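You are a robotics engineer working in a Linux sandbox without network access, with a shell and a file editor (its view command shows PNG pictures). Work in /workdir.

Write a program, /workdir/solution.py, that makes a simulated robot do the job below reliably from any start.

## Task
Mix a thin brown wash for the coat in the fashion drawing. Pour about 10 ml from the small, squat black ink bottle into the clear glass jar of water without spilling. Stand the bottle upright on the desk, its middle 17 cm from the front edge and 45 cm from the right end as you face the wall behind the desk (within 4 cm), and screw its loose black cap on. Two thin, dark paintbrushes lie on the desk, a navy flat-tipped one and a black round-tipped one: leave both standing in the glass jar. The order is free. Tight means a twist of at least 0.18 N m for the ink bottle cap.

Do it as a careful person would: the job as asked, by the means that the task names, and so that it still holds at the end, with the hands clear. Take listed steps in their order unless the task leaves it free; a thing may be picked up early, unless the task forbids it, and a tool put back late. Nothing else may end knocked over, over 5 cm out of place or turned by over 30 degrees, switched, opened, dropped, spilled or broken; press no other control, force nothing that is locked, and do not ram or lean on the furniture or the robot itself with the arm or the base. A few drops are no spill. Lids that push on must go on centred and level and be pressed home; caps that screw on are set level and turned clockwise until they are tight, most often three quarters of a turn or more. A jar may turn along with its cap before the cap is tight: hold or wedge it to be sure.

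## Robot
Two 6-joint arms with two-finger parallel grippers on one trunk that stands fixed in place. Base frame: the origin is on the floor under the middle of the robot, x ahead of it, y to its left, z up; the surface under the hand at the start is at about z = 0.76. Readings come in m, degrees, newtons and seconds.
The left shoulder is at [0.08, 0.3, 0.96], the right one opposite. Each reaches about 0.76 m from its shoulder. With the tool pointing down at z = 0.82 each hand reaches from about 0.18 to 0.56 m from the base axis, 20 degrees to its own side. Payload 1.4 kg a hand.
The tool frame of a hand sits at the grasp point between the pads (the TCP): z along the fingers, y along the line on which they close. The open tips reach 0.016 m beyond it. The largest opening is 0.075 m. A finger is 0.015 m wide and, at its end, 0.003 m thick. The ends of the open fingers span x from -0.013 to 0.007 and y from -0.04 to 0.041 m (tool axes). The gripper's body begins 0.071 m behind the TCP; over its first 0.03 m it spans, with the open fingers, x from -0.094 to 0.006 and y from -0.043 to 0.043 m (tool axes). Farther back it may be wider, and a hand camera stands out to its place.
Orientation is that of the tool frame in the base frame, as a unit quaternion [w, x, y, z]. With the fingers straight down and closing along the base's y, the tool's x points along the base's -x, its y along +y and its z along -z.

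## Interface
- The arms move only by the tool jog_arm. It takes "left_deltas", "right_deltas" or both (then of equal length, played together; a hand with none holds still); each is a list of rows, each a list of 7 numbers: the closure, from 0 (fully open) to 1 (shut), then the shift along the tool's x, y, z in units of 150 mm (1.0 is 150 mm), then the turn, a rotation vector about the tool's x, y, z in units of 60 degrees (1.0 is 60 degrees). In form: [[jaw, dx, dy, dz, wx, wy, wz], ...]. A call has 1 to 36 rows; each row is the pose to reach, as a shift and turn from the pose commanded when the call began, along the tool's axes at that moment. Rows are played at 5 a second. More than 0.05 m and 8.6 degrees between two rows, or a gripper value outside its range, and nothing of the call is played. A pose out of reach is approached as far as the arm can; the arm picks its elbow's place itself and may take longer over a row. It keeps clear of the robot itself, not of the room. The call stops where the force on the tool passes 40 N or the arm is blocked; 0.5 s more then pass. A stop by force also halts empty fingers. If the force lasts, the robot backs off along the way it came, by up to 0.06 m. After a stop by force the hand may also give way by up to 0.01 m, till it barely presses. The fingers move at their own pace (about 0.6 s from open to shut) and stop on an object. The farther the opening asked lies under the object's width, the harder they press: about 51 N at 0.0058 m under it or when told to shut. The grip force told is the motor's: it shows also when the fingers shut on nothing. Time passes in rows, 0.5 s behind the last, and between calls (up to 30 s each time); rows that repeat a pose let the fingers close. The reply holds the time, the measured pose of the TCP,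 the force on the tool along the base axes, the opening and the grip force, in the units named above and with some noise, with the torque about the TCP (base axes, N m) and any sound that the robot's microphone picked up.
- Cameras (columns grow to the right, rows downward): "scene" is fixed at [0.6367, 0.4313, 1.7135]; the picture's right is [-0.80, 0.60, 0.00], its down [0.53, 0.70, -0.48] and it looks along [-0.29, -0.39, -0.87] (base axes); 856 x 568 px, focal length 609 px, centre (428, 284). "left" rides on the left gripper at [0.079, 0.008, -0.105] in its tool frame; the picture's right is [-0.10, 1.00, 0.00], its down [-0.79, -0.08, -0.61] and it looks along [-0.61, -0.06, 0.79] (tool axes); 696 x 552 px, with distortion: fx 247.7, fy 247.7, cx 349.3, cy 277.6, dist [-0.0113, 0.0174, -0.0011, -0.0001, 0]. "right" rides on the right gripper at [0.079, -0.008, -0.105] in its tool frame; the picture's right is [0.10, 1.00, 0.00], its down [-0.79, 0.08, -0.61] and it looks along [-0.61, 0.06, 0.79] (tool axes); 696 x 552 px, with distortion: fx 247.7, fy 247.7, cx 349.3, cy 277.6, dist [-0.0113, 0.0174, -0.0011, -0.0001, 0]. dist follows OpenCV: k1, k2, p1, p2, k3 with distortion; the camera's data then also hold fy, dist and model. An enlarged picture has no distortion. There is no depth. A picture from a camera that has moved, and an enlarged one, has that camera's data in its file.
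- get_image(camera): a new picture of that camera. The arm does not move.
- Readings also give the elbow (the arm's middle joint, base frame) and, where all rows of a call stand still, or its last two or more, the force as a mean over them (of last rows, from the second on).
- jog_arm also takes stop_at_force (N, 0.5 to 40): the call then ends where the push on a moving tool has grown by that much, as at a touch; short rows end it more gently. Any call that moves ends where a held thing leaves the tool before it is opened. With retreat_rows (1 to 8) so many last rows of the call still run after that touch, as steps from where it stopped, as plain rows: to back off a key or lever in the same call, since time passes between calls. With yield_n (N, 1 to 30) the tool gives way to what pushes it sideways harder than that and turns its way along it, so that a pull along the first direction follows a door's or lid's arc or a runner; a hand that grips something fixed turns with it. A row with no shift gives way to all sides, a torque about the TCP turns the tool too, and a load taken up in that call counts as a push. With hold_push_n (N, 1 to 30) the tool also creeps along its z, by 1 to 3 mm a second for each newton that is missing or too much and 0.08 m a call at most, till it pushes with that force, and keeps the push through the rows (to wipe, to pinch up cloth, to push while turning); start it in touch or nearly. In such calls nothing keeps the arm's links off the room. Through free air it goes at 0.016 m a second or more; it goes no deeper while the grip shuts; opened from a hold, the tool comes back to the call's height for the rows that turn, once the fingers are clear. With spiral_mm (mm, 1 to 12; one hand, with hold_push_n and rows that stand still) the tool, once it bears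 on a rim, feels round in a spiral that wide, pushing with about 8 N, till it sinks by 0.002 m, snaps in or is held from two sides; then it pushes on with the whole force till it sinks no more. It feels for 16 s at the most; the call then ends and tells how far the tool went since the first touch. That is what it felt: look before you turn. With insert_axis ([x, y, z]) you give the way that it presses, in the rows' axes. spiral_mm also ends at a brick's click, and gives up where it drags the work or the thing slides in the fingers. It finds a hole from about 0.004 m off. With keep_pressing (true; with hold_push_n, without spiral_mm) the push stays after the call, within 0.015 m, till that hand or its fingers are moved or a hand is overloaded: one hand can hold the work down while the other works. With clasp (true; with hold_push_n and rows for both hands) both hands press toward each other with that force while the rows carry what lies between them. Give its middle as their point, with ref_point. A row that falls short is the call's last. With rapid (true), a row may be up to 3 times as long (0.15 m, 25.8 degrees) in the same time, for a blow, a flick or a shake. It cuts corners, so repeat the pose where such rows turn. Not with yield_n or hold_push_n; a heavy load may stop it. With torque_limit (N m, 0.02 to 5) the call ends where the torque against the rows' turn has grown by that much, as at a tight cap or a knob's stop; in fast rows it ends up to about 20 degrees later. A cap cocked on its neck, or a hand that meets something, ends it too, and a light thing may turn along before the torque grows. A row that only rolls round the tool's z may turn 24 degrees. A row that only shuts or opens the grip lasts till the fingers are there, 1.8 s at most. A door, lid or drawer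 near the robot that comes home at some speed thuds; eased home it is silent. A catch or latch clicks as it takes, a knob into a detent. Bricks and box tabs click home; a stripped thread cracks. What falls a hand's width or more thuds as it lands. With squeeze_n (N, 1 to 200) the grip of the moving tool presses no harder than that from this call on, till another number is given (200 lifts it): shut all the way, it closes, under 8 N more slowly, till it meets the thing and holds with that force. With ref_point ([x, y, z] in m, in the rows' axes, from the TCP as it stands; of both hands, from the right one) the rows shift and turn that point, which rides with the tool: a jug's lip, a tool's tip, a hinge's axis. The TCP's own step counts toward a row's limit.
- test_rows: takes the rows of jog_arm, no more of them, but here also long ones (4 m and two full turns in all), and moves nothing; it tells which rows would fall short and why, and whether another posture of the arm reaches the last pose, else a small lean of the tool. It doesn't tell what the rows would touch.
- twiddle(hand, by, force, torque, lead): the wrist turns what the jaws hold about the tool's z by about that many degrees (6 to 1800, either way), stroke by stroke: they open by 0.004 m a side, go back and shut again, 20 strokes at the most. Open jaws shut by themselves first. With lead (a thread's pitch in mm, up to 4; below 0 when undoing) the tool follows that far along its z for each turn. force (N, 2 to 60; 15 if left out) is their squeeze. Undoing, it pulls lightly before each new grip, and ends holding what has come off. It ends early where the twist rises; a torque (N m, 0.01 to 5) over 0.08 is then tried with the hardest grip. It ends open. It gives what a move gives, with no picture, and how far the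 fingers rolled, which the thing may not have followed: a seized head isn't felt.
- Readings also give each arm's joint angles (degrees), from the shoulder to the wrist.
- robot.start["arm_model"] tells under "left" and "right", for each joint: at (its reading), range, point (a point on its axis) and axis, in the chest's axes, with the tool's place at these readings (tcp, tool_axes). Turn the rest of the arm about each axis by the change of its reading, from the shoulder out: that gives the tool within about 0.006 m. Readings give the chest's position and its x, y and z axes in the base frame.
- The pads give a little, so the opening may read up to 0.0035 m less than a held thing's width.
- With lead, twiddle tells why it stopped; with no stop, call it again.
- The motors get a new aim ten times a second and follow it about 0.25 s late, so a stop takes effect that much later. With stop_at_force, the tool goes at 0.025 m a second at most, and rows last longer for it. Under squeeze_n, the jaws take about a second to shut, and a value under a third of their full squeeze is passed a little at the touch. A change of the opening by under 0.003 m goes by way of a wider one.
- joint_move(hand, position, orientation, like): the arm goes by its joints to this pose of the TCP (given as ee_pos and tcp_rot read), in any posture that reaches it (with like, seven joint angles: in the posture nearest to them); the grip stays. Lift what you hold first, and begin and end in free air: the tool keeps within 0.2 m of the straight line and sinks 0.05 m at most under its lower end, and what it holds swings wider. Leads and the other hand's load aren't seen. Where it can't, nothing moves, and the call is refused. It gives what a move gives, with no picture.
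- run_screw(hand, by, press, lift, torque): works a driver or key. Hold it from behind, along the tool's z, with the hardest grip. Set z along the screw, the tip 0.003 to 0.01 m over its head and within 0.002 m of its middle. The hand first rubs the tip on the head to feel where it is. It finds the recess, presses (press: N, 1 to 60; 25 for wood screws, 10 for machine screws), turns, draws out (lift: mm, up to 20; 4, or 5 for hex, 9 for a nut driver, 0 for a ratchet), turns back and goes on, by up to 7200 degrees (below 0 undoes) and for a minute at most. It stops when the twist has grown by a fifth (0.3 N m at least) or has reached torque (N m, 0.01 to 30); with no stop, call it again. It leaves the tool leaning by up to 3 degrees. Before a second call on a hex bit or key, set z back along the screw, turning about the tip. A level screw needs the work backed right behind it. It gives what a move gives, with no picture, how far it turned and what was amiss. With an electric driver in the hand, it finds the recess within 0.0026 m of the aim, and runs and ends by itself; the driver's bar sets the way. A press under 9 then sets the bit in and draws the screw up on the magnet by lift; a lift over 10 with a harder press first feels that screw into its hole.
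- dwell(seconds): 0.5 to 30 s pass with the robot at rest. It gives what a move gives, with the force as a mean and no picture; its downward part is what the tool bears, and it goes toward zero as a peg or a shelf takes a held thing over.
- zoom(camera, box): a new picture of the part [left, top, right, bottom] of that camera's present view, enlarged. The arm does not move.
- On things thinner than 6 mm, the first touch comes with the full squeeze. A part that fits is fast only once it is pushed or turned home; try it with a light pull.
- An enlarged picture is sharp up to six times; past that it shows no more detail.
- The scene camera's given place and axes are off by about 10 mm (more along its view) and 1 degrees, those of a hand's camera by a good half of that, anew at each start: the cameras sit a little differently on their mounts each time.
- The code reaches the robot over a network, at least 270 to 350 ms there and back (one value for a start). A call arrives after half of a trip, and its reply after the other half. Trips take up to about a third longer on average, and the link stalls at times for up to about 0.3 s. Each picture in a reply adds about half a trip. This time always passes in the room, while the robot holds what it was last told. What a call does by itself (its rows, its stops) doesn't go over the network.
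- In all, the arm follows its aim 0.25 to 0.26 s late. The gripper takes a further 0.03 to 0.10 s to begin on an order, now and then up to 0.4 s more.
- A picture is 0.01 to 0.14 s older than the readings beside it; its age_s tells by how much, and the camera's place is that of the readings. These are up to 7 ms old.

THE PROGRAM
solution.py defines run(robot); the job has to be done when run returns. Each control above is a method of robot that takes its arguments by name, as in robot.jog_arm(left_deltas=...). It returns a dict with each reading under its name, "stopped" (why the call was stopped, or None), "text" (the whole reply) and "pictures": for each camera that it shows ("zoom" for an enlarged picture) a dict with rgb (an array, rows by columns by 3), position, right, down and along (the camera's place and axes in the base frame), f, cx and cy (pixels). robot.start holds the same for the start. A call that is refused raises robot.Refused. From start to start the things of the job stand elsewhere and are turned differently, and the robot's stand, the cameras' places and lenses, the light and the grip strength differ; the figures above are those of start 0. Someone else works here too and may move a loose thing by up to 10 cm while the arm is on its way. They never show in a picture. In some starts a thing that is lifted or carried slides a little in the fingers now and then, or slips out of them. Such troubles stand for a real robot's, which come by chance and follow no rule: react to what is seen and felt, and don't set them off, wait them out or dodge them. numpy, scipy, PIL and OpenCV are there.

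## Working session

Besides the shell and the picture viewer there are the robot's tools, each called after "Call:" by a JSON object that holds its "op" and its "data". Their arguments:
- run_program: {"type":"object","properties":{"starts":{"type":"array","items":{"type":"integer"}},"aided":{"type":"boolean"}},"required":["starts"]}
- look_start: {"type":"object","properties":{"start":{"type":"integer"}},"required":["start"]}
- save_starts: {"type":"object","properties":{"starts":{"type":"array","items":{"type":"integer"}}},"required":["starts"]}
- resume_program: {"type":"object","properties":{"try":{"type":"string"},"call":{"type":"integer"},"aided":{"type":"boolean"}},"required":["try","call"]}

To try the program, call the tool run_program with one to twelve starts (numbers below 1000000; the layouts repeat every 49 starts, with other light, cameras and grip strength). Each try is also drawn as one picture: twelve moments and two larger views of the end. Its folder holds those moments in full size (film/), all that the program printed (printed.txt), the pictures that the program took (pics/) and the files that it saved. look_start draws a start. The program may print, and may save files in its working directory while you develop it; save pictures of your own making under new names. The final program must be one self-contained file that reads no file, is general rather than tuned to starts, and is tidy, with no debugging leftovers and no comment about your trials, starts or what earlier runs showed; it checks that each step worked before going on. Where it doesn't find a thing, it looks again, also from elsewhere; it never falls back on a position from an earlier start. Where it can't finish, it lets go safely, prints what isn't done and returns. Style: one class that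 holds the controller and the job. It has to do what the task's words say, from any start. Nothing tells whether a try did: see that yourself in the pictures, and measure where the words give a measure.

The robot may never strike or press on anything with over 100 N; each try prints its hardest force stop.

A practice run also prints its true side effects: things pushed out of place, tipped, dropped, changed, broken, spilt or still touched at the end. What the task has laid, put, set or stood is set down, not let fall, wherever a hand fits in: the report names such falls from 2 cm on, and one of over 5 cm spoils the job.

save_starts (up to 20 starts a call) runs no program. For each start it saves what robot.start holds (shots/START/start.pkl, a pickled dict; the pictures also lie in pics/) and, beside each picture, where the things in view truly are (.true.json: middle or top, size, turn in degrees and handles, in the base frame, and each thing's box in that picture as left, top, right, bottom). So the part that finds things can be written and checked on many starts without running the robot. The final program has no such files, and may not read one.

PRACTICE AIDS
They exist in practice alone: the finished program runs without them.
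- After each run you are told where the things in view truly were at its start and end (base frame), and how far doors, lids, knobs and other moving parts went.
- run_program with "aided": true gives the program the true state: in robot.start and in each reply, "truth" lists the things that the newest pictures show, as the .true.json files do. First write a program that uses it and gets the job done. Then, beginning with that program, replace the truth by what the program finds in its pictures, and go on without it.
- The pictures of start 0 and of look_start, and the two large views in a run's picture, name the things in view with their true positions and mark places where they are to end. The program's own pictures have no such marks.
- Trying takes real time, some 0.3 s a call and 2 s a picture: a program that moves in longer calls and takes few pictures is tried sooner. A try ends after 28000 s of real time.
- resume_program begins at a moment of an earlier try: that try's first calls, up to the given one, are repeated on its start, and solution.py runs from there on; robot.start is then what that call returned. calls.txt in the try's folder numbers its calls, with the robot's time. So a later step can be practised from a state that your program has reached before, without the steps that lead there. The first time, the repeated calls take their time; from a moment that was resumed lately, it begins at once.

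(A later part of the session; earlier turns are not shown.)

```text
[218 696s] stock {'jar': [0.277, -0.193, 0.76], 'bottle': [0.215, -0.433, 0.76], 'cap': [0.54, -0.408, 0.76], 'black brush': [0.516, -0.061, 0.762], 'navy brush': [0.386, -0.214, 0.762]} level 0.8235 cap z 1.0
[218 696s] > pick right bottle
[219 696s] jar 1 [0.1 0.3 0. ]
[222 721s] close right bottle  sup 0.86 [ 0.1 -0.1 -0.2] [ 0. -0. -0.] at [ 0.215 -0.433  0.76 ] tilt 0.0 ([0.21, -0.432, 0.784], 134.0, 0)
Traceback (most recent call last):
  File "solution.py", line 2445, in method
    return getattr(super(Talk, self), name)(*a, **k)
           ~~~~~~~~~~~~~~~~~~~~~~~~~~~~~~~~^^^^^^^^^
  File "solution.py", line 1658, in pick
    self.close_in(hand, name, grasp, WIDTHS[name] + CLEARANCE)
    ~~~~~~~~~~~~~^^^^^^^^^^^^^^^^^^^^^^^^^^^^^^^^^^^^^^^^^^^^^
  File "solution.py", line 1649, in close_in
    self.shift(hand, shifted(self.approach(hand, name, grasp, opening), 0.004 * EZ), tolerance=0.0012)
    ~~~~~~~~~~^^^^^^^^^^^^^^^^^^^^^^^^^^^^^^^^^^^^^^^^^^^^^^^^^^^^^^^^^^^^^^^^^^^^^^^^^^^^^^^^^^^^^^^^
  File "solution.py", line 1719, in shift
    raise RuntimeError(f'the {hand} hand was stopped: {stopped}')
RuntimeError: the right hand was stopped: it fell short
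Trouble: the right hand was stopped: it fell short.
DUMP trouble223 after call 223 t 725.5
Traceback (most recent call last):
  File "solution.py", line 2233, in work
    self.attempt(*step)
    ~~~~~~~~~~~~^^^^^^^
  File "solution.py", line 2434, in attempt
    if self.troubles > TROUBLES: raise SystemError('troubles')
                                 ^^^^^^^^^^^^^^^^^^^^^^^^^^^^^
SystemError: troubles
[223 726s] END {'desk surveyed'} [0.209 0.39  0.76 ]

start 92: the program ran to its end; ended at 485 s after 185 calls; force stops 1, the hardest at 40 N; side effects: ink/cap is still touched; picture: runs/029_start92/film.png
truly, at the start (base frame, m): ink bottle middle [0.448, 0.238, 0.784], turned -33.0 degrees; jar of clean water middle [0.311, 0.211, 0.814], turned -176.0 degrees; front right of the desk top [0.516, 0.021, 0.76], turned -45.0 degrees; navy flat brush middle [0.212, 0.24, 0.763], turned -45.0 degrees; black round brush middle [0.184, 0.495, 0.763], turned 135.0 degrees; long yellow brush middle [0.503, 0.424, 0.765], turned 177.0 degrees; navy fine liner middle [0.492, 0.436, 0.765], turned -3.0 degrees; ink bottle cap middle [0.475, 0.464, 0.766], turned -45.0 degrees; charcoal pencil middle [0.537, 0.422, 0.764], turned 8.0 degrees; white pastel pencil middle [0.559, 0.437, 0.764], turned 15.0 degrees; green sketching pencil middle [0.615, 0.17, 0.764], turned 52.0 degrees; blunt red pencil middle [0.645, 0.186, 0.764], turned 51.0 degrees; coat study middle [0.358, 0.624, 0.76], its own corners [[0.179, 0.596, 0.76], [0.325, 0.445, 0.76], [0.538, 0.652, 0.76], [0.392, 0.803, 0.76]], 100% lying open; warm lamp head middle [0.561, 0.236, 1.281], turned to -0.0 degrees (shut -35.0, open 35.0); wide red brush middle [0.56, 0.682, 0.765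], turned 47.0 degrees; hair dryer middle [0.817, 0.222, 0.787], turned -46.0 degrees
truly, at the end (base frame, m): ink bottle middle [0.459, 0.21, 0.784], turned 85.0 degrees; jar of clean water middle [0.311, 0.211, 0.814], turned -176.0 degrees; front right of the desk top [0.516, 0.021, 0.76], turned -45.0 degrees; navy flat brush middle [0.212, 0.24, 0.763], turned -45.0 degrees; black round brush middle [0.184, 0.495, 0.763], turned 135.0 degrees; ink bottle cap middle [0.459, 0.21, 0.807], turned -95.0 degrees; green sketching pencil middle [0.615, 0.17, 0.764], turned 52.0 degrees; blunt red pencil middle [0.645, 0.186, 0.764], turned 51.0 degrees; long yellow brush middle [0.503, 0.424, 0.765], turned 177.0 degrees; charcoal pencil middle [0.537, 0.422, 0.764], turned 8.0 degrees; navy fine liner middle [0.492, 0.436, 0.765], turned -3.0 degrees; white pastel pencil middle [0.559, 0.437, 0.764], turned 15.0 degrees; eraser middle [0.742, 0.035, 0.766], turned -25.0 degrees; hair dryer middle [0.817, 0.222, 0.787], turned -46.0 degrees; coat study middle [0.358, 0.624, 0.76], its own corners [[0.179, 0.596, 0.76], [0.325, 0.445, 0.76], [0.538, 0.652, 0.76], [0.392, 0.803, 0.76]], 100% lying open
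truly, parts that move: warm lamp head turns from -35 (shut) to 35 (open) degrees: -0 at the start, -0 to -0 on the way, -0 at the end
or: the left hand was stopped: it fell short
Trouble: the left hand was stopped: it fell short.
DUMP trouble174 after call 174 t 469.2
[176 472s] > put left
[178 474s] close left cap held sup 0.54 [-0.1 -0.   0.1] [ 0. -0. -0.] at [0.463 0.207 0.808] tilt 0.7 ([0.459, 0.205, 0.807], -81.0, 0)
Traceback (most recent call last):
  File "solution.py", line 2201, in recover
    self.put(hand, spots, -5 * np.linalg.norm(spots - self.tcp(hand)[:3, 3], axis=1))
    ~~~~~~~~^^^^^^^^^^^^^^^^^^^^^^^^^^^^^^^^^^^^^^^^^^^^^^^^^^^^^^^^^^^^^^^^^^^^^^^^^
  File "solution.py", line 2445, in method
    return getattr(super(Talk, self), name)(*a, **k)
           ~~~~~~~~~~~~~~~~~~~~~~~~~~~~~~~~^^^^^^^^^
  File "solution.py", line 1677, in put
    self.shift(hand, shifted(T, 0.005 * EZ), 0.3, tolerance=0.0015)
    ~~~~~~~~~~^^^^^^^^^^^^^^^^^^^^^^^^^^^^^^^^^^^^^^^^^^^^^^^^^^^^^
  File "solution.py", line 1719, in shift
    raise RuntimeError(f'the {hand} hand was stopped: {stopped}')
RuntimeError: the left hand was stopped: it fell short
Trouble: the left hand was stopped: it fell short.
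DUMP trouble179 after call 179 t 477.5
[181 480s] > put left
[183 482s] close left cap held sup 0.51 [-0. -0. -0.] [-0. -0. -0.] at [0.464 0.213 0.808] tilt 1.0 ([0.459, 0.21, 0.807], -94.0, 1)
Traceback (most recent call last):
  File "solution.py", line 2201, in recover
    self.put(hand, spots, -5 * np.linalg.norm(spots - self.tcp(hand)[:3, 3], axis=1))
    ~~~~~~~~^^^^^^^^^^^^^^^^^^^^^^^^^^^^^^^^^^^^^^^^^^^^^^^^^^^^^^^^^^^^^^^^^^^^^^^^^
  File "solution.py", line 2445, in method
    return getattr(super(Talk, self), name)(*a, **k)
           ~~~~~~~~~~~~~~~~~~~~~~~~~~~~~~~~^^^^^^^^^
  File "solution.py", line 1677, in put
    self.shift(hand, shifted(T, 0.005 * EZ), 0.3, tolerance=0.0015)
    ~~~~~~~~~~^^^^^^^^^^^^^^^^^^^^^^^^^^^^^^^^^^^^^^^^^^^^^^^^^^^^^
  File "solution.py", line 1719, in shift
    raise RuntimeError(f'the {hand} hand was stopped: {stopped}')
RuntimeError: the left hand was stopped: it fell short
Trouble: the left hand was stopped: it fell short.
DUMP trouble184 after call 184 t 485.2
Traceback (most recent call last):
  File "solution.py", line 2233, in work
    self.attempt(*step)
    ~~~~~~~~~~~~^^^^^^^
  File "solution.py", line 2434, in attempt
    if self.troubles > TROUBLES: raise SystemError('troubles')
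                                 ^^^^^^^^^^^^^^^^^^^^^^^^^^^^^
SystemError: troubles
[184 485s] END {'ink poured', 'desk surveyed', 'cap on'} [0.17  0.47  0.759]

start 50: the program ran to its end; ended at 1060 s after 410 calls; force stops 0; side effects: none; picture: runs/029_start50/film.png
truly, at the start (base frame, m): ink bottle middle [0.529, -0.216, 0.784], turned 132.0 degrees; jar of clean water middle [0.462, 0.209, 0.814], turned 101.0 degrees; front right of the desk top [0.43, -0.25, 0.76], turned -90.0 degrees; navy flat brush middle [0.369, 0.12, 0.763], turned -90.0 degrees; black round brush middle [0.53, 0.32, 0.763], turned 90.0 degrees; eraser middle [0.6, -0.4, 0.766], turned -70.0 degrees; green sketching pencil middle [0.605, -0.214, 0.764], turned 7.0 degrees; blunt red pencil middle [0.637, -0.225, 0.764], turned 6.0 degrees; cap of the burnt sienna tube middle [0.643, 0.519, 0.772], turned -90.0 degrees; hair dryer middle [0.785, -0.321, 0.787], turned -91.0 degrees; coat study middle [0.745, 0.288, 0.76], its own corners [[0.598, 0.395, 0.76], [0.595, 0.185, 0.76], [0.892, 0.181, 0.76], [0.895, 0.391, 0.76]], 100% lying open; ink bottle cap middle [0.714, 0.092, 0.766], turned -90.0 degrees; navy fine liner middle [0.706, 0.06, 0.765], turned -48.0 degrees; hair dryer's key middle [0.799, -0.366, 0.804], slid to -0.0 (shut 0.0, open 0.002); long yellow brush middle [0.706, 0.044, 0.765], turned 132.0 degrees; green paint palette middle [0.755, 0.502, 0.762], turned -91.0 degrees
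truly, at the end (base frame, m): ink bottle middle [0.468, -0.099, 0.784], turned -138.0 degrees; jar of clean water middle [0.462, 0.209, 0.814], turned 101.0 degrees; front right of the desk top [0.43, -0.25, 0.76], turned -90.0 degrees; navy flat brush middle [0.469, 0.196, 0.852], turned 6.0 degrees; black round brush middle [0.461, 0.2, 0.833], turned 33.0 degrees
truly, parts that move: hair dryer's key slides from 0 (shut) to 2 (open) mm: -0 at the start, -0 to -0 on the way, -0 at the end; warm lamp head turns from -35 (shut) to 35 (open) degrees: -0 at the start, -0 to -0 on the way, -0 at the end
 right 0.0438 50.5 tip z 11.9
[329 860s] hold right bottle 0.0438 50.5 lean 0 F [-0.9, -0.8, 2.2]
[330 860s] close right bottle held sup 0.95 [-0.3 -0.   0.4] [ 0. -0.  0.] at [ 0.393 -0.114  0.759] tilt 0.0 ([0.384, -0.115, 0.784], 27.0, 0)
[331 864s] > put right
[334 875s] close right bottle held sup 0.95 [-0.1  0.   0.1] [-0. -0. -0.] at [ 0.477 -0.098  0.792] tilt 0.3 ([0.468, -0.099, 0.817], -138.0, 0)
[337 882s] press 4 [1.3, -0.3, 6.9] M [0.1, 0.01, 0.06] z -1.6
[338 884s] press 0.5 [-2.0, -1.5, 0.9] M [0.04, -0.06, 0.01] z -0.9
[338 884s] > let_go right
[340 887s] press 0 [1.3, 0.4, 0.0] M [-0.03, 0.0, -0.01] z 27.3
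[342 890s] close right bottle  sup 0.86 [ 0.4  0.2 -0.5] [ 0. -0. -0.] at [ 0.476 -0.098  0.758] tilt 0.0 ([0.468, -0.099, 0.784], -138.0, 0)
DUMP stand_brush342 after call 342 t 889.9
[342 890s] > stand_brush black brush
[342 890s] > pick left black brush
[344 901s] jar 1 [-1.  -0.6 -0. ]
[348 910s] close left black brush  sup 0.75 [ 0.  -1.2  0.6] [-0.7 -0.   0. ] at [0.46  0.321 0.762] tilt 90.0 ([0.53, 0.32, 0.763], 90.0, 90)
[356 924s] UNSETTLED left 1.8 [-0.9  0.6 -1.5] q [ 1.9 67.3 45.5 50.1  0.6  3.6] lead [ 0.2 -0.7  0.3 -0.6  0.2  0.3] F [10.7, 0.6, -0.8] time_s: 923.6
[364 939s] shut left 0.0024 30.8 tip z 2.9
[364 939s] hold left black brush 0.0024 30.8 lean 20 F [-0.8, -0.6, 1.4]
[367 948s] jar 1 [-1.  -0.6 -0. ]
[369 955s] > let_go left
[379 978s] standing black brush True tilt 32
DUMP stand_brush379 after call 379 t 977.8
[379 978s] > stand_brush navy brush
[379 978s] > pick left navy brush
[380 978s] jar 1 [-1.  -0.6 -0. ]
[383 988s] close left navy brush  sup 0.81 [-0.  -0.4 -0. ] [-0.2 -0.  -0. ] at [0.475 0.12  0.762] tilt 90.0 ([0.369, 0.12, 0.763], -90.0, 90)
[392 1007s] shut left 0.0027 30.1 tip z 2.0
[392 1007s] hold left navy brush 0.0027 30.1 lean 11 F [0.7, -0.3, 0.5]
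[396 1021s] jar 1 [-1.  -0.6 -0. ]
[400 1029s] > let_go left
[410 1058s] standing navy brush True tilt 27
Traceback (most recent call last):
  File "solution.py", line 2234, in work
    self.attempt(self.park_both, 'right')
    ~~~~~~~~~~~~^^^^^^^^^^^^^^^^^^^^^^^^^
  File "solution.py", line 2426, in attempt
    if self.now['time_s'] - self.t0 > LIMIT: raise SystemError('time')
                                             ^^^^^^^^^^^^^^^^^^^^^^^^^
SystemError: time
[410 1058s] END {'ink poured', 'navy brush in the jar', 'cap screwed down', 'black brush in the jar', 'bottle in its place', 'desk surveyed', 'cap tight', 'cap on'} [0.169 0.451 0.758]

start 51: the program ran to its end; ended at 485 s after 200 calls; force stops 1, the hardest at 40 N; side effects: ink/cap is still touched; picture: runs/029_start51/film.png
truly, at the start (base frame, m): ink bottle middle [0.521, -0.237, 0.784], turned 170.0 degrees; jar of clean water middle [0.391, -0.056, 0.814], turned 138.0 degrees; front right of the desk top [0.43, -0.3, 0.76], turned -90.0 degrees; navy flat brush middle [0.369, 0.07, 0.763], turned -90.0 degrees; black round brush middle [0.53, 0.27, 0.763], turned 90.0 degrees; green sketching pencil middle [0.605, -0.264, 0.764], turned 7.0 degrees; blunt red pencil middle [0.637, -0.275, 0.764], turned 6.0 degrees; eraser middle [0.6, -0.45, 0.766], turned -70.0 degrees; coat study middle [0.745, 0.238, 0.76], its own corners [[0.598, 0.345, 0.76], [0.595, 0.135, 0.76], [0.892, 0.131, 0.76], [0.895, 0.341, 0.76]], 100% lying open; hair dryer middle [0.785, -0.371, 0.787], turned -91.0 degrees; green paint palette middle [0.755, 0.452, 0.762], turned -91.0 degrees; cap of the olive green tube middle [0.613, 0.639, 0.775], turned -101.0 degrees; ink bottle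 cap middle [0.714, 0.042, 0.766], turned -90.0 degrees; hair dryer's key middle [0.799, -0.416, 0.804], slid to -0.0 (shut 0.0, open 0.002); long yellow brush middle [0.706, -0.006, 0.765], turned 132.0 degrees; tube of olive green paint middle [0.666, 0.629, 0.768], turned -101.0 degrees
truly, at the end (base frame, m): ink bottle middle [0.364, -0.318, 0.784], turned -149.0 degrees; jar of clean water middle [0.391, -0.056, 0.814], turned 138.0 degrees; front right of the desk top [0.43, -0.3, 0.76], turned -90.0 degrees; navy flat brush middle [0.369, 0.07, 0.763], turned -90.0 degrees; black round brush middle [0.53, 0.27, 0.763], turned 90.0 degrees; ink bottle cap middle [0.364, -0.318, 0.807], turned -155.0 degrees; green sketching pencil middle [0.605, -0.264, 0.764], turned 7.0 degrees; eraser middle [0.6, -0.45, 0.766], turned -70.0 degrees; blunt red pencil middle [0.637, -0.275, 0.764], turned 6.0 degrees; hair dryer middle [0.785, -0.371, 0.787], turned -91.0 degrees; hair dryer's key middle [0.799, -0.416, 0.804], slid to -0.0 (shut 0.0, open 0.002)
truly, parts that move: hair dryer's key slides from 0 (shut) to 2 (open) mm: -0 at the start, -0 to -0 on the way, -0 at the end; warm lamp head turns from -35 (shut) to 35 (open) degrees: -0 at the start, -0 to -0 on the way, -0 at the end
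topped: it fell short
Trouble: the right hand was stopped: it fell short.
DUMP trouble189 after call 189 t 466.4
[191 469s] > put right
[193 471s] close right cap held sup 0.47 [-0.3 -0.   0.2] [ 0. -0. -0.] at [ 0.359 -0.32   0.808] tilt 2.5 ([0.362, -0.319, 0.807], -155.0, 1)
Traceback (most recent call last):
  File "solution.py", line 2201, in recover
    self.put(hand, spots, -5 * np.linalg.norm(spots - self.tcp(hand)[:3, 3], axis=1))
    ~~~~~~~~^^^^^^^^^^^^^^^^^^^^^^^^^^^^^^^^^^^^^^^^^^^^^^^^^^^^^^^^^^^^^^^^^^^^^^^^^
  File "solution.py", line 2445, in method
    return getattr(super(Talk, self), name)(*a, **k)
           ~~~~~~~~~~~~~~~~~~~~~~~~~~~~~~~~^^^^^^^^^
  File "solution.py", line 1677, in put
    self.shift(hand, shifted(T, 0.005 * EZ), 0.3, tolerance=0.0015)
    ~~~~~~~~~~^^^^^^^^^^^^^^^^^^^^^^^^^^^^^^^^^^^^^^^^^^^^^^^^^^^^^
  File "solution.py", line 1719, in shift
    raise RuntimeError(f'the {hand} hand was stopped: {stopped}')
RuntimeError: the right hand was stopped: it fell short
Trouble: the right hand was stopped: it fell short.
DUMP trouble194 after call 194 t 474.2
[196 479s] > put right
[198 481s] close right cap held sup 0.49 [-0.4 -0.   0.4] [ 0. -0.  0.] at [ 0.36  -0.319  0.808] tilt 2.5 ([0.363, -0.319, 0.807], -156.0, 1)
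Traceback (most recent call last):
  File "solution.py", line 2201, in recover
    self.put(hand, spots, -5 * np.linalg.norm(spots - self.tcp(hand)[:3, 3], axis=1))
    ~~~~~~~~^^^^^^^^^^^^^^^^^^^^^^^^^^^^^^^^^^^^^^^^^^^^^^^^^^^^^^^^^^^^^^^^^^^^^^^^^
  File "solution.py", line 2445, in method
    return getattr(super(Talk, self), name)(*a, **k)
           ~~~~~~~~~~~~~~~~~~~~~~~~~~~~~~~~^^^^^^^^^
  File "solution.py", line 1677, in put
    self.shift(hand, shifted(T, 0.005 * EZ), 0.3, tolerance=0.0015)
    ~~~~~~~~~~^^^^^^^^^^^^^^^^^^^^^^^^^^^^^^^^^^^^^^^^^^^^^^^^^^^^^
  File "solution.py", line 1719, in shift
    raise RuntimeError(f'the {hand} hand was stopped: {stopped}')
RuntimeError: the right hand was stopped: it fell short
Trouble: the right hand was stopped: it fell short.
DUMP trouble199 after call 199 t 484.9
Traceback (most recent call last):
  File "solution.py", line 2233, in work
    self.attempt(*step)
    ~~~~~~~~~~~~^^^^^^^
  File "solution.py", line 2434, in attempt
    if self.troubles > TROUBLES: raise SystemError('troubles')
                                 ^^^^^^^^^^^^^^^^^^^^^^^^^^^^^
SystemError: troubles
[199 485s] END {'cap on', 'ink poured', 'desk surveyed'} [0.069 0.329 0.76 ]

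start 54: the program did not end by itself; ended at 128 s after 58 calls; force stops 0; side effects: none; picture: runs/029_start54/film.png
truly, at the start (base frame, m): ink bottle middle [0.734, -0.225, 0.784], turned 180.0 degrees; jar of clean water middle [0.483, -0.129, 0.814], turned 174.0 degrees; front right of the desk top [0.693, -0.297, 0.76], turned -45.0 degrees; navy flat brush middle [0.389, -0.078, 0.763], turned -45.0 degrees; black round brush middle [0.361, 0.177, 0.763], turned 135.0 degrees; cap of the burnt sienna tube middle [0.3, 0.398, 0.772], turned -45.0 degrees; coat study middle [0.535, 0.306, 0.76], its own corners [[0.356, 0.278, 0.76], [0.502, 0.127, 0.76], [0.715, 0.334, 0.76], [0.569, 0.485, 0.76]], 100% lying open; green paint palette middle [0.391, 0.465, 0.762], turned -46.0 degrees; rinse cup middle [0.583, 0.418, 0.807], turned -45.0 degrees; tube of burnt sienna paint middle [0.586, 0.489, 0.776], turned -73.0 degrees; paint spatula middle [0.497, 0.516, 0.772], turned 13.0 degrees; ink bottle cap middle [0.652, 0.146, 0.766], turned -45.0 degrees; tube of olive green paint middle [0.203, 0.527, 0.768], turned -56.0 degrees; cap of the olive green tube middle [0.158, 0.497, 0.775], turned -56.0 degrees; navy fine liner middle [0.669, 0.117, 0.765], turned -3.0 degrees; wide red brush middle [0.737, 0.364, 0.765], turned 47.0 degrees
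truly, at the end (base frame, m): ink bottle middle [0.734, -0.225, 0.784], turned 180.0 degrees; jar of clean water middle [0.483, -0.129, 0.814], turned 174.0 degrees; front right of the desk top [0.693, -0.297, 0.76], turned -45.0 degrees; navy flat brush middle [0.389, -0.078, 0.763], turned -45.0 degrees; black round brush middle [0.361, 0.177, 0.763], turned 135.0 degrees; tube of olive green paint middle [0.203, 0.527, 0.768], turned -56.0 degrees; tube of yellow ochre paint middle [0.171, 0.6, 0.768], turned -43.0 degrees; cap of the yellow ochre tube middle [0.134, 0.561, 0.775], turned -43.0 degrees; cap of the olive green tube middle [0.158, 0.497, 0.775], turned -56.0 degrees; tube of burnt umber paint middle [0.103, 0.614, 0.768], turned -49.0 degrees; cap of the burnt sienna tube middle [0.3, 0.398, 0.772], turned -45.0 degrees; green paint palette middle [0.391, 0.465, 0.762], turned -46.0 degrees; cap of the burnt umber tube middle [0.063, 0.579, 0.775], turned -49.0 degrees; tube of titanium white paint middle [0.072, 0.676, 0.768], turned -46.0 degrees; cap of the titanium white tube middle [0.034, 0.639, 0.775], turned -46.0 degrees; paint rag middle [0.163, 0.797, 0.768], its own corners [[0.062, 0.781, 0.763], [0.158, 0.709, 0.763], [0.263, 0.804, 0.766], [0.154, 0.899, 0.764]], 89% lying open
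truly, parts that move: daylight lamp head turns from -35 (shut) to 35 (open) degrees: -0 at the start, -0 to -0 on the way, -0 at the end

start 59: the program ran to its end; ended at 907 s after 340 calls; force stops 0; side effects: none; picture: runs/029_start59/film.png
truly, at the start (base frame, m): ink bottle middle [0.449, -0.246, 0.784], turned 11.0 degrees; jar of clean water middle [0.399, 0.195, 0.814], turned -161.0 degrees; front right of the desk top [0.38, -0.25, 0.76], turned -90.0 degrees; navy flat brush middle [0.319, 0.12, 0.763], turned -90.0 degrees; black round brush middle [0.48, 0.32, 0.763], turned 90.0 degrees; green sketching pencil middle [0.555, -0.214, 0.764], turned 7.0 degrees; eraser middle [0.55, -0.4, 0.766], turned -70.0 degrees; blunt red pencil middle [0.587, -0.225, 0.764], turned 6.0 degrees; cap of the burnt sienna tube middle [0.593, 0.519, 0.772], turned -90.0 degrees; hair dryer middle [0.735, -0.321, 0.787], turned -91.0 degrees; coat study middle [0.695, 0.288, 0.76], its own corners [[0.548, 0.395, 0.76], [0.545, 0.185, 0.76], [0.842, 0.181, 0.76], [0.845, 0.391, 0.76]], 100% lying open; hair dryer's key middle [0.749, -0.366, 0.804], slid to -0.0 (shut 0.0, open 0.002); ink bottle cap middle [0.664, 0.092, 0.766], turned -90.0 degrees; navy fine liner middle [0.656, 0.06, 0.765], turned -48.0 degrees; long yellow brush middle [0.656, 0.044, 0.765], turned 132.0 degrees; green paint palette middle [0.705, 0.502, 0.762], turned -91.0 degrees
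truly, at the end (base frame, m): ink bottle middle [0.396, -0.107, 0.784], turned 106.0 degrees; jar of clean water middle [0.399, 0.195, 0.814], turned -161.0 degrees; front right of the desk top [0.38, -0.25, 0.76], turned -90.0 degrees; navy flat brush middle [0.399, 0.213, 0.851], turned 118.0 degrees; black round brush middle [0.413, 0.195, 0.837], turned 107.0 degrees; eraser middle [0.55, -0.4, 0.766], turned -70.0 degrees; cap of the burnt sienna tube middle [0.593, 0.519, 0.772], turned -90.0 degrees
truly, parts that move: hair dryer's key slides from 0 (shut) to 2 (open) mm: -0 at the start, -0 to -0 on the way, -0 at the end; warm lamp head turns from -35 (shut) to 35 (open) degrees: -0 at the start, -0 to -0 on the way, -0 at the end; warm lamp post turns from -50 (shut) to 50 (open) degrees: 0 at the start, 0 to 0 on the way, 0 at the end
20 578s] > pick left black brush
[221 578s] jar 1 [ 0.1  0.7 -0. ]
[224 586s] close left black brush  sup 0.81 [-0.  -1.5  0.5] [-0.4 -0.  -0. ] at [0.404 0.324 0.762] tilt 90.0 ([0.48, 0.32, 0.763], 90.0, 90)
[230 600s] shut left 0.0023 34.3 tip z 0.7
[230 600s] hold left black brush 0.0023 34.3 lean 10 F [-1.5, 0.0, 0.9]
[233 609s] jar 1 [-0.2  0.9 -0. ]
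[236 616s] > let_go left
[246 643s] standing black brush True tilt 24
DUMP stand_brush246 after call 246 t 643.3
[246 643s] > stand_brush navy brush
[246 643s] > pick right navy brush
[247 643s] jar 1 [-2.2  0.6  0. ]
[252 660s] close right navy brush  sup 0.93 [ 0.   0.1 -0.5] [-0.1  0.   0. ] at [0.421 0.123 0.762] tilt 90.0 ([0.319, 0.12, 0.763], -90.0, 90)
Traceback (most recent call last):
  File "solution.py", line 2445, in method
    return getattr(super(Talk, self), name)(*a, **k)
           ~~~~~~~~~~~~~~~~~~~~~~~~~~~~~~~~^^^^^^^^^
  File "solution.py", line 1658, in pick
    self.close_in(hand, name, grasp, WIDTHS[name] + CLEARANCE)
    ~~~~~~~~~~~~~^^^^^^^^^^^^^^^^^^^^^^^^^^^^^^^^^^^^^^^^^^^^^
  File "solution.py", line 1649, in close_in
    self.shift(hand, shifted(self.approach(hand, name, grasp, opening), 0.004 * EZ), tolerance=0.0012)
    ~~~~~~~~~~^^^^^^^^^^^^^^^^^^^^^^^^^^^^^^^^^^^^^^^^^^^^^^^^^^^^^^^^^^^^^^^^^^^^^^^^^^^^^^^^^^^^^^^^
  File "solution.py", line 1719, in shift
    raise RuntimeError(f'the {hand} hand was stopped: {stopped}')
RuntimeError: the right hand was stopped: it fell short
Trouble: the right hand was stopped: it fell short.
DUMP trouble253 after call 253 t 663.4
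DUMP stand_brush257 after call 257 t 676.8
[257 677s] > stand_brush navy brush
[257 677s] > look_around
[296 777s] stock {'jar': [0.401, 0.198, 0.76], 'bottle': [0.399, -0.104, 0.76], 'navy brush': [0.422, 0.123, 0.762]} level 0.8228 cap z None
[304 813s] standing navy brush False False
[304 813s] > pick right navy brush
[305 813s] jar 1 [-2.5 -0.4  0. ]
[309 828s] close right navy brush  sup 0.94 [ 0.  -0.8 -1.3] [-0.3  0.   0. ] at [0.423 0.122 0.762] tilt 90.0 ([0.319, 0.12, 0.763], -90.0, 90)
[319 846s] shut right 0.0032 34.4 tip z -0.1
[319 846s] hold right navy brush 0.0032 34.4 lean 0 F [-1.4, -3.2, 1.8]
[323 860s] jar 1 [0.2 0.  0. ]
[328 869s] > let_go right
[340 906s] standing navy brush True tilt 31
The job is done.
[340 906s] END {'cap screwed down', 'ink poured', 'navy brush in the jar', 'cap tight', 'desk surveyed', 'black brush in the jar', 'bottle in its place', 'cap on'} [0.148 0.445 0.76 ]

start 96: the program ran to its end; ended at 1122 s after 422 calls; force stops 0; side effects: none; picture: runs/029_start96/film.png
truly, at the start (base frame, m): ink bottle middle [0.491, -0.228, 0.784], turned -88.0 degrees; jar of clean water middle [0.389, 0.061, 0.814], turned 128.0 degrees; front right of the desk top [0.43, -0.25, 0.76], turned -90.0 degrees; navy flat brush middle [0.369, 0.12, 0.763], turned -90.0 degrees; black round brush middle [0.53, 0.32, 0.763], turned 90.0 degrees; eraser middle [0.6, -0.4, 0.766], turned -70.0 degrees; green sketching pencil middle [0.605, -0.214, 0.764], turned 7.0 degrees; blunt red pencil middle [0.637, -0.225, 0.764], turned 6.0 degrees; hair dryer middle [0.785, -0.321, 0.787], turned -91.0 degrees; coat study middle [0.745, 0.288, 0.76], its own corners [[0.598, 0.395, 0.76], [0.595, 0.185, 0.76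], [0.892, 0.181, 0.76], [0.895, 0.391, 0.76]], 100% lying open; ink bottle cap middle [0.714, 0.092, 0.766], turned -90.0 degrees; navy fine liner middle [0.706, 0.06, 0.765], turned -48.0 degrees; hair dryer's key middle [0.799, -0.366, 0.804], slid to -0.0 (shut 0.0, open 0.002); long yellow brush middle [0.706, 0.044, 0.765], turned 132.0 degrees; green paint palette middle [0.755, 0.502, 0.762], turned -91.0 degrees
truly, at the end (base frame, m): ink bottle middle [0.47, -0.101, 0.784], turned -29.0 degrees; jar of clean water middle [0.389, 0.061, 0.814], turned 128.0 degrees; front right of the desk top [0.43, -0.25, 0.76], turned -90.0 degrees; navy flat brush middle [0.369, 0.12, 0.763], turned -90.0 degrees; black round brush middle [0.396, 0.062, 0.832], turned 104.0 degrees; ink bottle cap middle [0.47, -0.101, 0.804], turned -128.0 degrees; long yellow brush middle [0.706, 0.044, 0.765], turned 132.0 degrees; navy fine liner middle [0.708, 0.06, 0.765], turned -49.0 degrees
truly, parts that move: hair dryer's key slides from 0 (shut) to 2 (open) mm: -0 at the start, -0 to -0 on the way, -0 at the end; warm lamp head turns from -35 (shut) to 35 (open) degrees: -0 at the start, -0 to -0 on the way, -0 at the end
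 1658, in pick
    self.close_in(hand, name, grasp, WIDTHS[name] + CLEARANCE)
    ~~~~~~~~~~~~~^^^^^^^^^^^^^^^^^^^^^^^^^^^^^^^^^^^^^^^^^^^^^
  File "solution.py", line 1649, in close_in
    self.shift(hand, shifted(self.approach(hand, name, grasp, opening), 0.004 * EZ), tolerance=0.0012)
    ~~~~~~~~~~^^^^^^^^^^^^^^^^^^^^^^^^^^^^^^^^^^^^^^^^^^^^^^^^^^^^^^^^^^^^^^^^^^^^^^^^^^^^^^^^^^^^^^^^
  File "solution.py", line 1719, in shift
    raise RuntimeError(f'the {hand} hand was stopped: {stopped}')
RuntimeError: the right hand was stopped: it fell short
Trouble: the right hand was stopped: it fell short.
DUMP trouble363 after call 363 t 945.6
DUMP stand_brush367 after call 367 t 958.6
[367 959s] > stand_brush navy brush
[367 959s] > look_around
[407 1068s] stock {'jar': [0.385, 0.058, 0.76], 'bottle': [0.466, -0.104, 0.76], 'navy brush': [0.463, 0.116, 0.762]} level 0.8225 cap z None
[415 1102s] standing navy brush False False
[415 1102s] > pick right navy brush
[416 1102s] jar 1 [-1.9 -2.5  0. ]
[421 1118s] close right navy brush  sup 0.89 [-0.  -0.1 -0.8] [-0.4 -0.  -0. ] at [0.464 0.116 0.762] tilt 90.0 ([0.369, 0.12, 0.763], -90.0, 90)
Traceback (most recent call last):
  File "solution.py", line 2445, in method
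    return getattr(super(Talk, self), name)(*a, **k)
           ~~~~~~~~~~~~~~~~~~~~~~~~~~~~~~~~^^^^^^^^^
  File "solution.py", line 1658, in pick
    self.close_in(hand, name, grasp, WIDTHS[name] + CLEARANCE)
    ~~~~~~~~~~~~~^^^^^^^^^^^^^^^^^^^^^^^^^^^^^^^^^^^^^^^^^^^^^
  File "solution.py", line 1649, in close_in
    self.shift(hand, shifted(self.approach(hand, name, grasp, opening), 0.004 * EZ), tolerance=0.0012)
    ~~~~~~~~~~^^^^^^^^^^^^^^^^^^^^^^^^^^^^^^^^^^^^^^^^^^^^^^^^^^^^^^^^^^^^^^^^^^^^^^^^^^^^^^^^^^^^^^^^
  File "solution.py", line 1719, in shift
    raise RuntimeError(f'the {hand} hand was stopped: {stopped}')
RuntimeError: the right hand was stopped: it fell short
Trouble: the right hand was stopped: it fell short.
DUMP trouble422 after call 422 t 1122.1
Traceback (most recent call last):
  File "solution.py", line 2233, in work
    self.attempt(*step)
    ~~~~~~~~~~~~^^^^^^^
  File "solution.py", line 2426, in attempt
    if self.now['time_s'] - self.t0 > LIMIT: raise SystemError('time')
                                             ^^^^^^^^^^^^^^^^^^^^^^^^^
SystemError: time
[422 1122s] END {'desk surveyed', 'cap on', 'cap tight', 'ink poured', 'black brush in the jar', 'bottle in its place', 'cap screwed down'} [0.171 0.45  0.76 ]

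start 74: the program ran to its end; ended at 1018 s after 376 calls; force stops 0; side effects: none; picture: runs/029_start74/film.png
truly, at the start (base frame, m): ink bottle middle [0.422, -0.295, 0.784], turned -172.0 degrees; jar of clean water middle [0.425, 0.076, 0.814], turned 72.0 degrees; front right of the desk top [0.33, -0.35, 0.76], turned -90.0 degrees; navy flat brush middle [0.269, 0.02, 0.763], turned -90.0 degrees; black round brush middle [0.43, 0.22, 0.763], turned 90.0 degrees; green sketching pencil middle [0.505, -0.314, 0.764], turned 7.0 degrees; blunt red pencil middle [0.537, -0.325, 0.764], turned 6.0 degrees; eraser middle [0.5, -0.5, 0.766], turned -70.0 degrees; coat study middle [0.645, 0.188, 0.76], its own corners [[0.498, 0.295, 0.76], [0.495, 0.085, 0.76], [0.792, 0.081, 0.76], [0.795, 0.291, 0.76]], 100% lying open; green paint palette middle [0.655, 0.402, 0.762], turned -91.0 degrees; hair dryer middle [0.685, -0.421, 0.787], turned -91.0 degrees; cap of the olive green tube middle [0.513, 0.589, 0.775], turned -101.0 degrees; long yellow brush middle [0.606, -0.056, 0.765], turned 132.0 degrees; charcoal pencil middle [0.628, -0.082, 0.764], turned -37.0 degrees; tube of olive green paint middle [0.566, 0.579, 0.768], turned -101.0 degrees; white pastel pencil middle [0.655, -0.086, 0.764], turned -30.0 degrees
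truly, at the end (base frame, m): ink bottle middle [0.381, -0.195, 0.784], turned -26.0 degrees; jar of clean water middle [0.425, 0.076, 0.814], turned 72.0 degrees; front right of the desk top [0.33, -0.35, 0.76], turned -90.0 degrees; navy flat brush middle [0.269, 0.02, 0.763], turned -90.0 degrees; black round brush middle [0.437, 0.062, 0.839], turned 74.0 degrees; ink bottle cap middle [0.381, -0.195, 0.804], turned 6.0 degrees; cap of the olive green tube middle [0.513, 0.589, 0.775], turned -101.0 degrees; cap of the burnt umber tube middle [0.503, 0.715, 0.775], turned -94.0 degrees; cap of the yellow ochre tube middle [0.541, 0.652, 0.775], turned -88.0 degrees; long yellow brush middle [0.606, -0.056, 0.765], turned 132.0 degrees; tube of olive green paint middle [0.566, 0.579, 0.768], turned -101.0 degrees; navy fine liner middle [0.606, -0.04, 0.765], turned -48.0 degrees; tube of burnt umber paint middle [0.557, 0.711, 0.768], turned -94.0 degrees; cap of the titanium white tube middle [0.525, 0.778, 0.775], turned -91.0 degrees; tube of yellow ochre paint middle [0.595, 0.654, 0.768], turned -88.0 degrees; charcoal pencil middle [0.628, -0.082, 0.764], turned -37.0 degrees
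truly, parts that move: hair dryer's key slides from 0 (shut) to 2 (open) mm: -0 at the start, -0 to -0 on the way, -0 at the end; warm lamp head turns from -35 (shut) to 35 (open) degrees: -0 at the start, -0 to -0 on the way, -0 at the end; sharpener's crank turns from 0 (shut) to 360 (open) degrees: 0 at the start, 0 to 0 on the way, 0 at the end; warm lamp post turns from -50 (shut) to 50 (open) degrees: 0 at the start, 0 to 0 on the way, 0 at the end; warm lamp switch slides from 0 (shut) to 3 (open) mm: -0 at the start, -0 to -0 on the way, -0 at the end
ne 1658, in pick
    self.close_in(hand, name, grasp, WIDTHS[name] + CLEARANCE)
    ~~~~~~~~~~~~~^^^^^^^^^^^^^^^^^^^^^^^^^^^^^^^^^^^^^^^^^^^^^
  File "solution.py", line 1649, in close_in
    self.shift(hand, shifted(self.approach(hand, name, grasp, opening), 0.004 * EZ), tolerance=0.0012)
    ~~~~~~~~~~^^^^^^^^^^^^^^^^^^^^^^^^^^^^^^^^^^^^^^^^^^^^^^^^^^^^^^^^^^^^^^^^^^^^^^^^^^^^^^^^^^^^^^^^
  File "solution.py", line 1719, in shift
    raise RuntimeError(f'the {hand} hand was stopped: {stopped}')
RuntimeError: the right hand was stopped: it fell short
Trouble: the right hand was stopped: it fell short.
DUMP trouble317 after call 317 t 829.9
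DUMP stand_brush322 after call 322 t 846.1
[322 846s] > stand_brush navy brush
[322 846s] > look_around
[362 967s] stock {'jar': [0.427, 0.073, 0.76], 'bottle': [0.382, -0.198, 0.76], 'navy brush': [0.37, 0.017, 0.762]} level 0.8221 cap z None
[370 1000s] standing navy brush False False
[370 1000s] > pick right navy brush
[371 1000s] jar 1 [ 1.8  3.1 -0. ]
[375 1014s] close right navy brush  sup 0.68 [ 0.  -1.6 -2.7] [-1.5  0.  -0. ] at [0.373 0.016 0.762] tilt 90.0 ([0.269, 0.02, 0.763], -90.0, 90)
Traceback (most recent call last):
  File "solution.py", line 2445, in method
    return getattr(super(Talk, self), name)(*a, **k)
           ~~~~~~~~~~~~~~~~~~~~~~~~~~~~~~~~^^^^^^^^^
  File "solution.py", line 1658, in pick
    self.close_in(hand, name, grasp, WIDTHS[name] + CLEARANCE)
    ~~~~~~~~~~~~~^^^^^^^^^^^^^^^^^^^^^^^^^^^^^^^^^^^^^^^^^^^^^
  File "solution.py", line 1649, in close_in
    self.shift(hand, shifted(self.approach(hand, name, grasp, opening), 0.004 * EZ), tolerance=0.0012)
    ~~~~~~~~~~^^^^^^^^^^^^^^^^^^^^^^^^^^^^^^^^^^^^^^^^^^^^^^^^^^^^^^^^^^^^^^^^^^^^^^^^^^^^^^^^^^^^^^^^
  File "solution.py", line 1719, in shift
    raise RuntimeError(f'the {hand} hand was stopped: {stopped}')
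RuntimeError: the right hand was stopped: it fell short
Trouble: the right hand was stopped: it fell short.
DUMP trouble376 after call 376 t 1018.1
Traceback (most recent call last):
  File "solution.py", line 2233, in work
    self.attempt(*step)
    ~~~~~~~~~~~~^^^^^^^
  File "solution.py", line 2426, in attempt
    if self.now['time_s'] - self.t0 > LIMIT: raise SystemError('time')
                                             ^^^^^^^^^^^^^^^^^^^^^^^^^
SystemError: time
[376 1018s] END {'ink poured', 'cap on', 'cap tight', 'desk surveyed', 'cap screwed down', 'bottle in its place', 'black brush in the jar'} [0.183 0.456 0.76 ]
```

```bash
cd /workdir; awk 'NR%3==2' /tmp/mem.txt | awk '{printf "%s ", $3}'; echo; for s in 72 81 92 51 96 74 59 50; do echo "=== $s"; grep -E "UNSETTLED|Trouble:|STOPPED|SOUND|JAR MOVED|ink arrived" runs/029_start$s/printed.txt | cut -c1-210; done; tail -3 runs/029_start64/printed.txt runs/029_start54/printed.txt
```

```text
336 479 504 354 1992 3471 3631 3487 3389 3305 3301 3270 3281 3305 3256 2934 2583 2618 2231 2273 2288 2265 2284 1986 2002 1570 1170 1179 773 765 739 361 381 
=== 72
[96 262s] ink arrived True
[111 291s] UNSETTLED left 1.8 [ 1.  -0.7  1.3] q [-19.4  68.8  47.5  32.6  30.   39.7] lead [ 0.1  0.5 -0.8 -0.   0.3  0.2] F [0.4, -0.5, 0.8] time_s: 290.6
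[145 366s] UNSETTLED right 2.5 [ 1.8  1.4 -0.7] q [ 30.1  22.3 112.4  43.5  -3.  -97.2] lead [-0.1 -0.3 -0.2 -0.4  0.1  0.1] F [-1.0, -0.1, -1.5] time_s: 366.5
[266 659s] UNSETTLED right 17.1 [ -1.9   0.8 -17. ] q [  66.3   38.2   94.1   49.4  -12.3 -112.2] lead [ 1.8  2.7  2.4 -2.1 -1.1  1.4] F [-0.2, -0.7, 1.3] time_s: 659.2
[274 672s] UNSETTLED right 21.9 [ -7.2  -7.2 -19.3] q [  65.9   39.3   92.7   48.5  -12.6 -112.5] lead [ 1.8  2.6  2.4 -2.1 -0.8  1.5] F [-1.3, -0.3, 1.9] time_s: 671.5
Trouble: the right hand has missed the navy brush.
[341 853s] UNSETTLED right 19.8 [ -2.1   0.5 -19.6] q [  66.3   38.    93.8   49.8  -12.3 -112.1] lead [ 1.8  2.7  2.4 -2.1 -1.1 -1.8] F [1.1, -0.9, 1.4] time_s: 852.8
[349 864s] UNSETTLED right 22.2 [-10.5  -6.2 -18.2] q [  65.2   38.8   93.8   46.8  -12.6 -112.3] lead [ 1.8  2.7  2.4 -2.1 -1.5 -2.1] F [-1.5, -0.8, 0.4] time_s: 864.2
Trouble: the right hand has missed the navy brush.
Trouble: the right hand was stopped: it fell short.
=== 81
Trouble: the right hand was stopped: it fell short.
Trouble: the right hand was stopped: it fell short.
Trouble: the right hand was stopped: it fell short.
Trouble: the right hand was stopped: it fell short.
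Trouble: the right hand was stopped: it fell short.
=== 92
[92 285s] ink arrived True
[164 449s] STOPPED stopped in row 10 (left hand): the force on the tool passed its limit at 40 N (the readings are from after the stop); the commanded pose is now the measured one
Trouble: row 1 steps farther than a row can; nothing moved.
Trouble: the left hand was stopped: it fell short.
Trouble: the left hand was stopped: it fell short.
Trouble: the left hand was stopped: it fell short.
Trouble: the left hand was stopped: it fell short.
=== 51
[103 273s] ink arrived True
[141 356s] UNSETTLED left 2.9 [-0.9 -0.7  2.6] q [-15.6  72.8  41.   33.   32.6  41.4] lead [-0.3  0.6 -1.2  1.3 -0.2  0.1] F [15.2, -3.1, -0.1] time_s: 356.1
[178 439s] STOPPED stopped in row 5 (right hand): the force on the tool passed its limit at 40 N (the readings are from after the stop); the commanded pose is now the measured one
Trouble: row 1 steps farther than a row can; nothing moved.
Trouble: the right hand was stopped: it fell short.
Trouble: the right hand was stopped: it fell short.
Trouble: the right hand was stopped: it fell short.
Trouble: the right hand was stopped: it fell short.
=== 96
[105 278s] ink arrived True
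Trouble: the left hand has missed the black brush.
Trouble: the right hand was stopped: it fell short.
Trouble: the right hand was stopped: it fell short.
=== 74
[96 286s] ink arrived True
[115 320s] UNSETTLED left 1.6 [ 0.1 -0.   1.6] q [-24.9  74.5  38.7  30.9  21.9  30.2] lead [ 0.2 -0.6 -0.8  0.3  0.4 -0.4] F [-2.0, 1.0, -1.2] time_s: 319.9
[149 394s] UNSETTLED right 1.1 [0.9 0.1 0.5] q [ 23.7  22.3 112.7  45.4   0.2 -97.9] lead [-0.3  0.5  0.4 -0.4 -0.3  0.1] F [-0.4, 0.7, 1.3] time_s: 394.0
[207 522s] UNSETTLED left 2.1 [ 0.2 -0.9  1.8] q [-53.3  52.9  85.3  -5.4  15.6  16.8] lead [ 0.1 -1.1 -0.3 -0.1 -0.1  0.2] F [-0.6, -0.7, -2.3] time_s: 521.8
Trouble: the right hand was stopped: it fell short.
Trouble: the right hand was stopped: it fell short.
Trouble: the right hand was stopped: it fell short.
=== 59
[96 298s] ink arrived True
[118 336s] UNSETTLED left 3.9 [ 2.4 -0.8  2.7] q [-15.2  76.6  35.6  31.3  14.5  11.1] lead [0.2 0.7 0.3 0.4 0.  0.2] F [3.0, -0.9, 1.0] time_s: 335.6
[146 404s] UNSETTLED right 1.3 [0.5 1.  0.3] q [ 37.5  30.7  99.5  48.4   1.  -96. ] lead [-0.1 -0.5 -0.3  0.   0.2  0.1] F [3.7, 2.9, -1.3] time_s: 403.5
[198 523s] UNSETTLED left 2.0 [-0.9  0.8 -1.6] q [-43.5  42.7 106.  -12.9  19.6  12. ] lead [ 0.1  0.5 -0.5  0.4 -0.3 -0.2] F [-4.1, 3.0, 2.5] time_s: 523.4
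Trouble: the right hand was stopped: it fell short.
=== 50
[124 342s] ink arrived True
[159 420s] UNSETTLED left 2.6 [ 1.1  0.5 -2.3] q [-11.1  77.7  29.6  44.4  30.9  41.7] lead [ 0.2 -1.2  0.3 -0.   0.   0.2] F [-1.5, 0.0, -1.3] time_s: 420.3
Trouble: the left hand was stopped: it fell short.
[218 597s] UNSETTLED left 3.4 [ 0.6  0.6 -3.3] q [-11.2  72.9  39.1  39.6  30.9  41.7] lead [ 0.2 -1.   0.8 -0.6  0.3  0.1] F [5.4, -1.6, -2.1] time_s: 597.0
[356 924s] UNSETTLED left 1.8 [-0.9  0.6 -1.5] q [ 1.9 67.3 45.5 50.1  0.6  3.6] lead [ 0.2 -0.7  0.3 -0.6  0.2  0.3] F [10.7, 0.6, -0.8] time_s: 923.6tail: option used in invalid context -- 3
```

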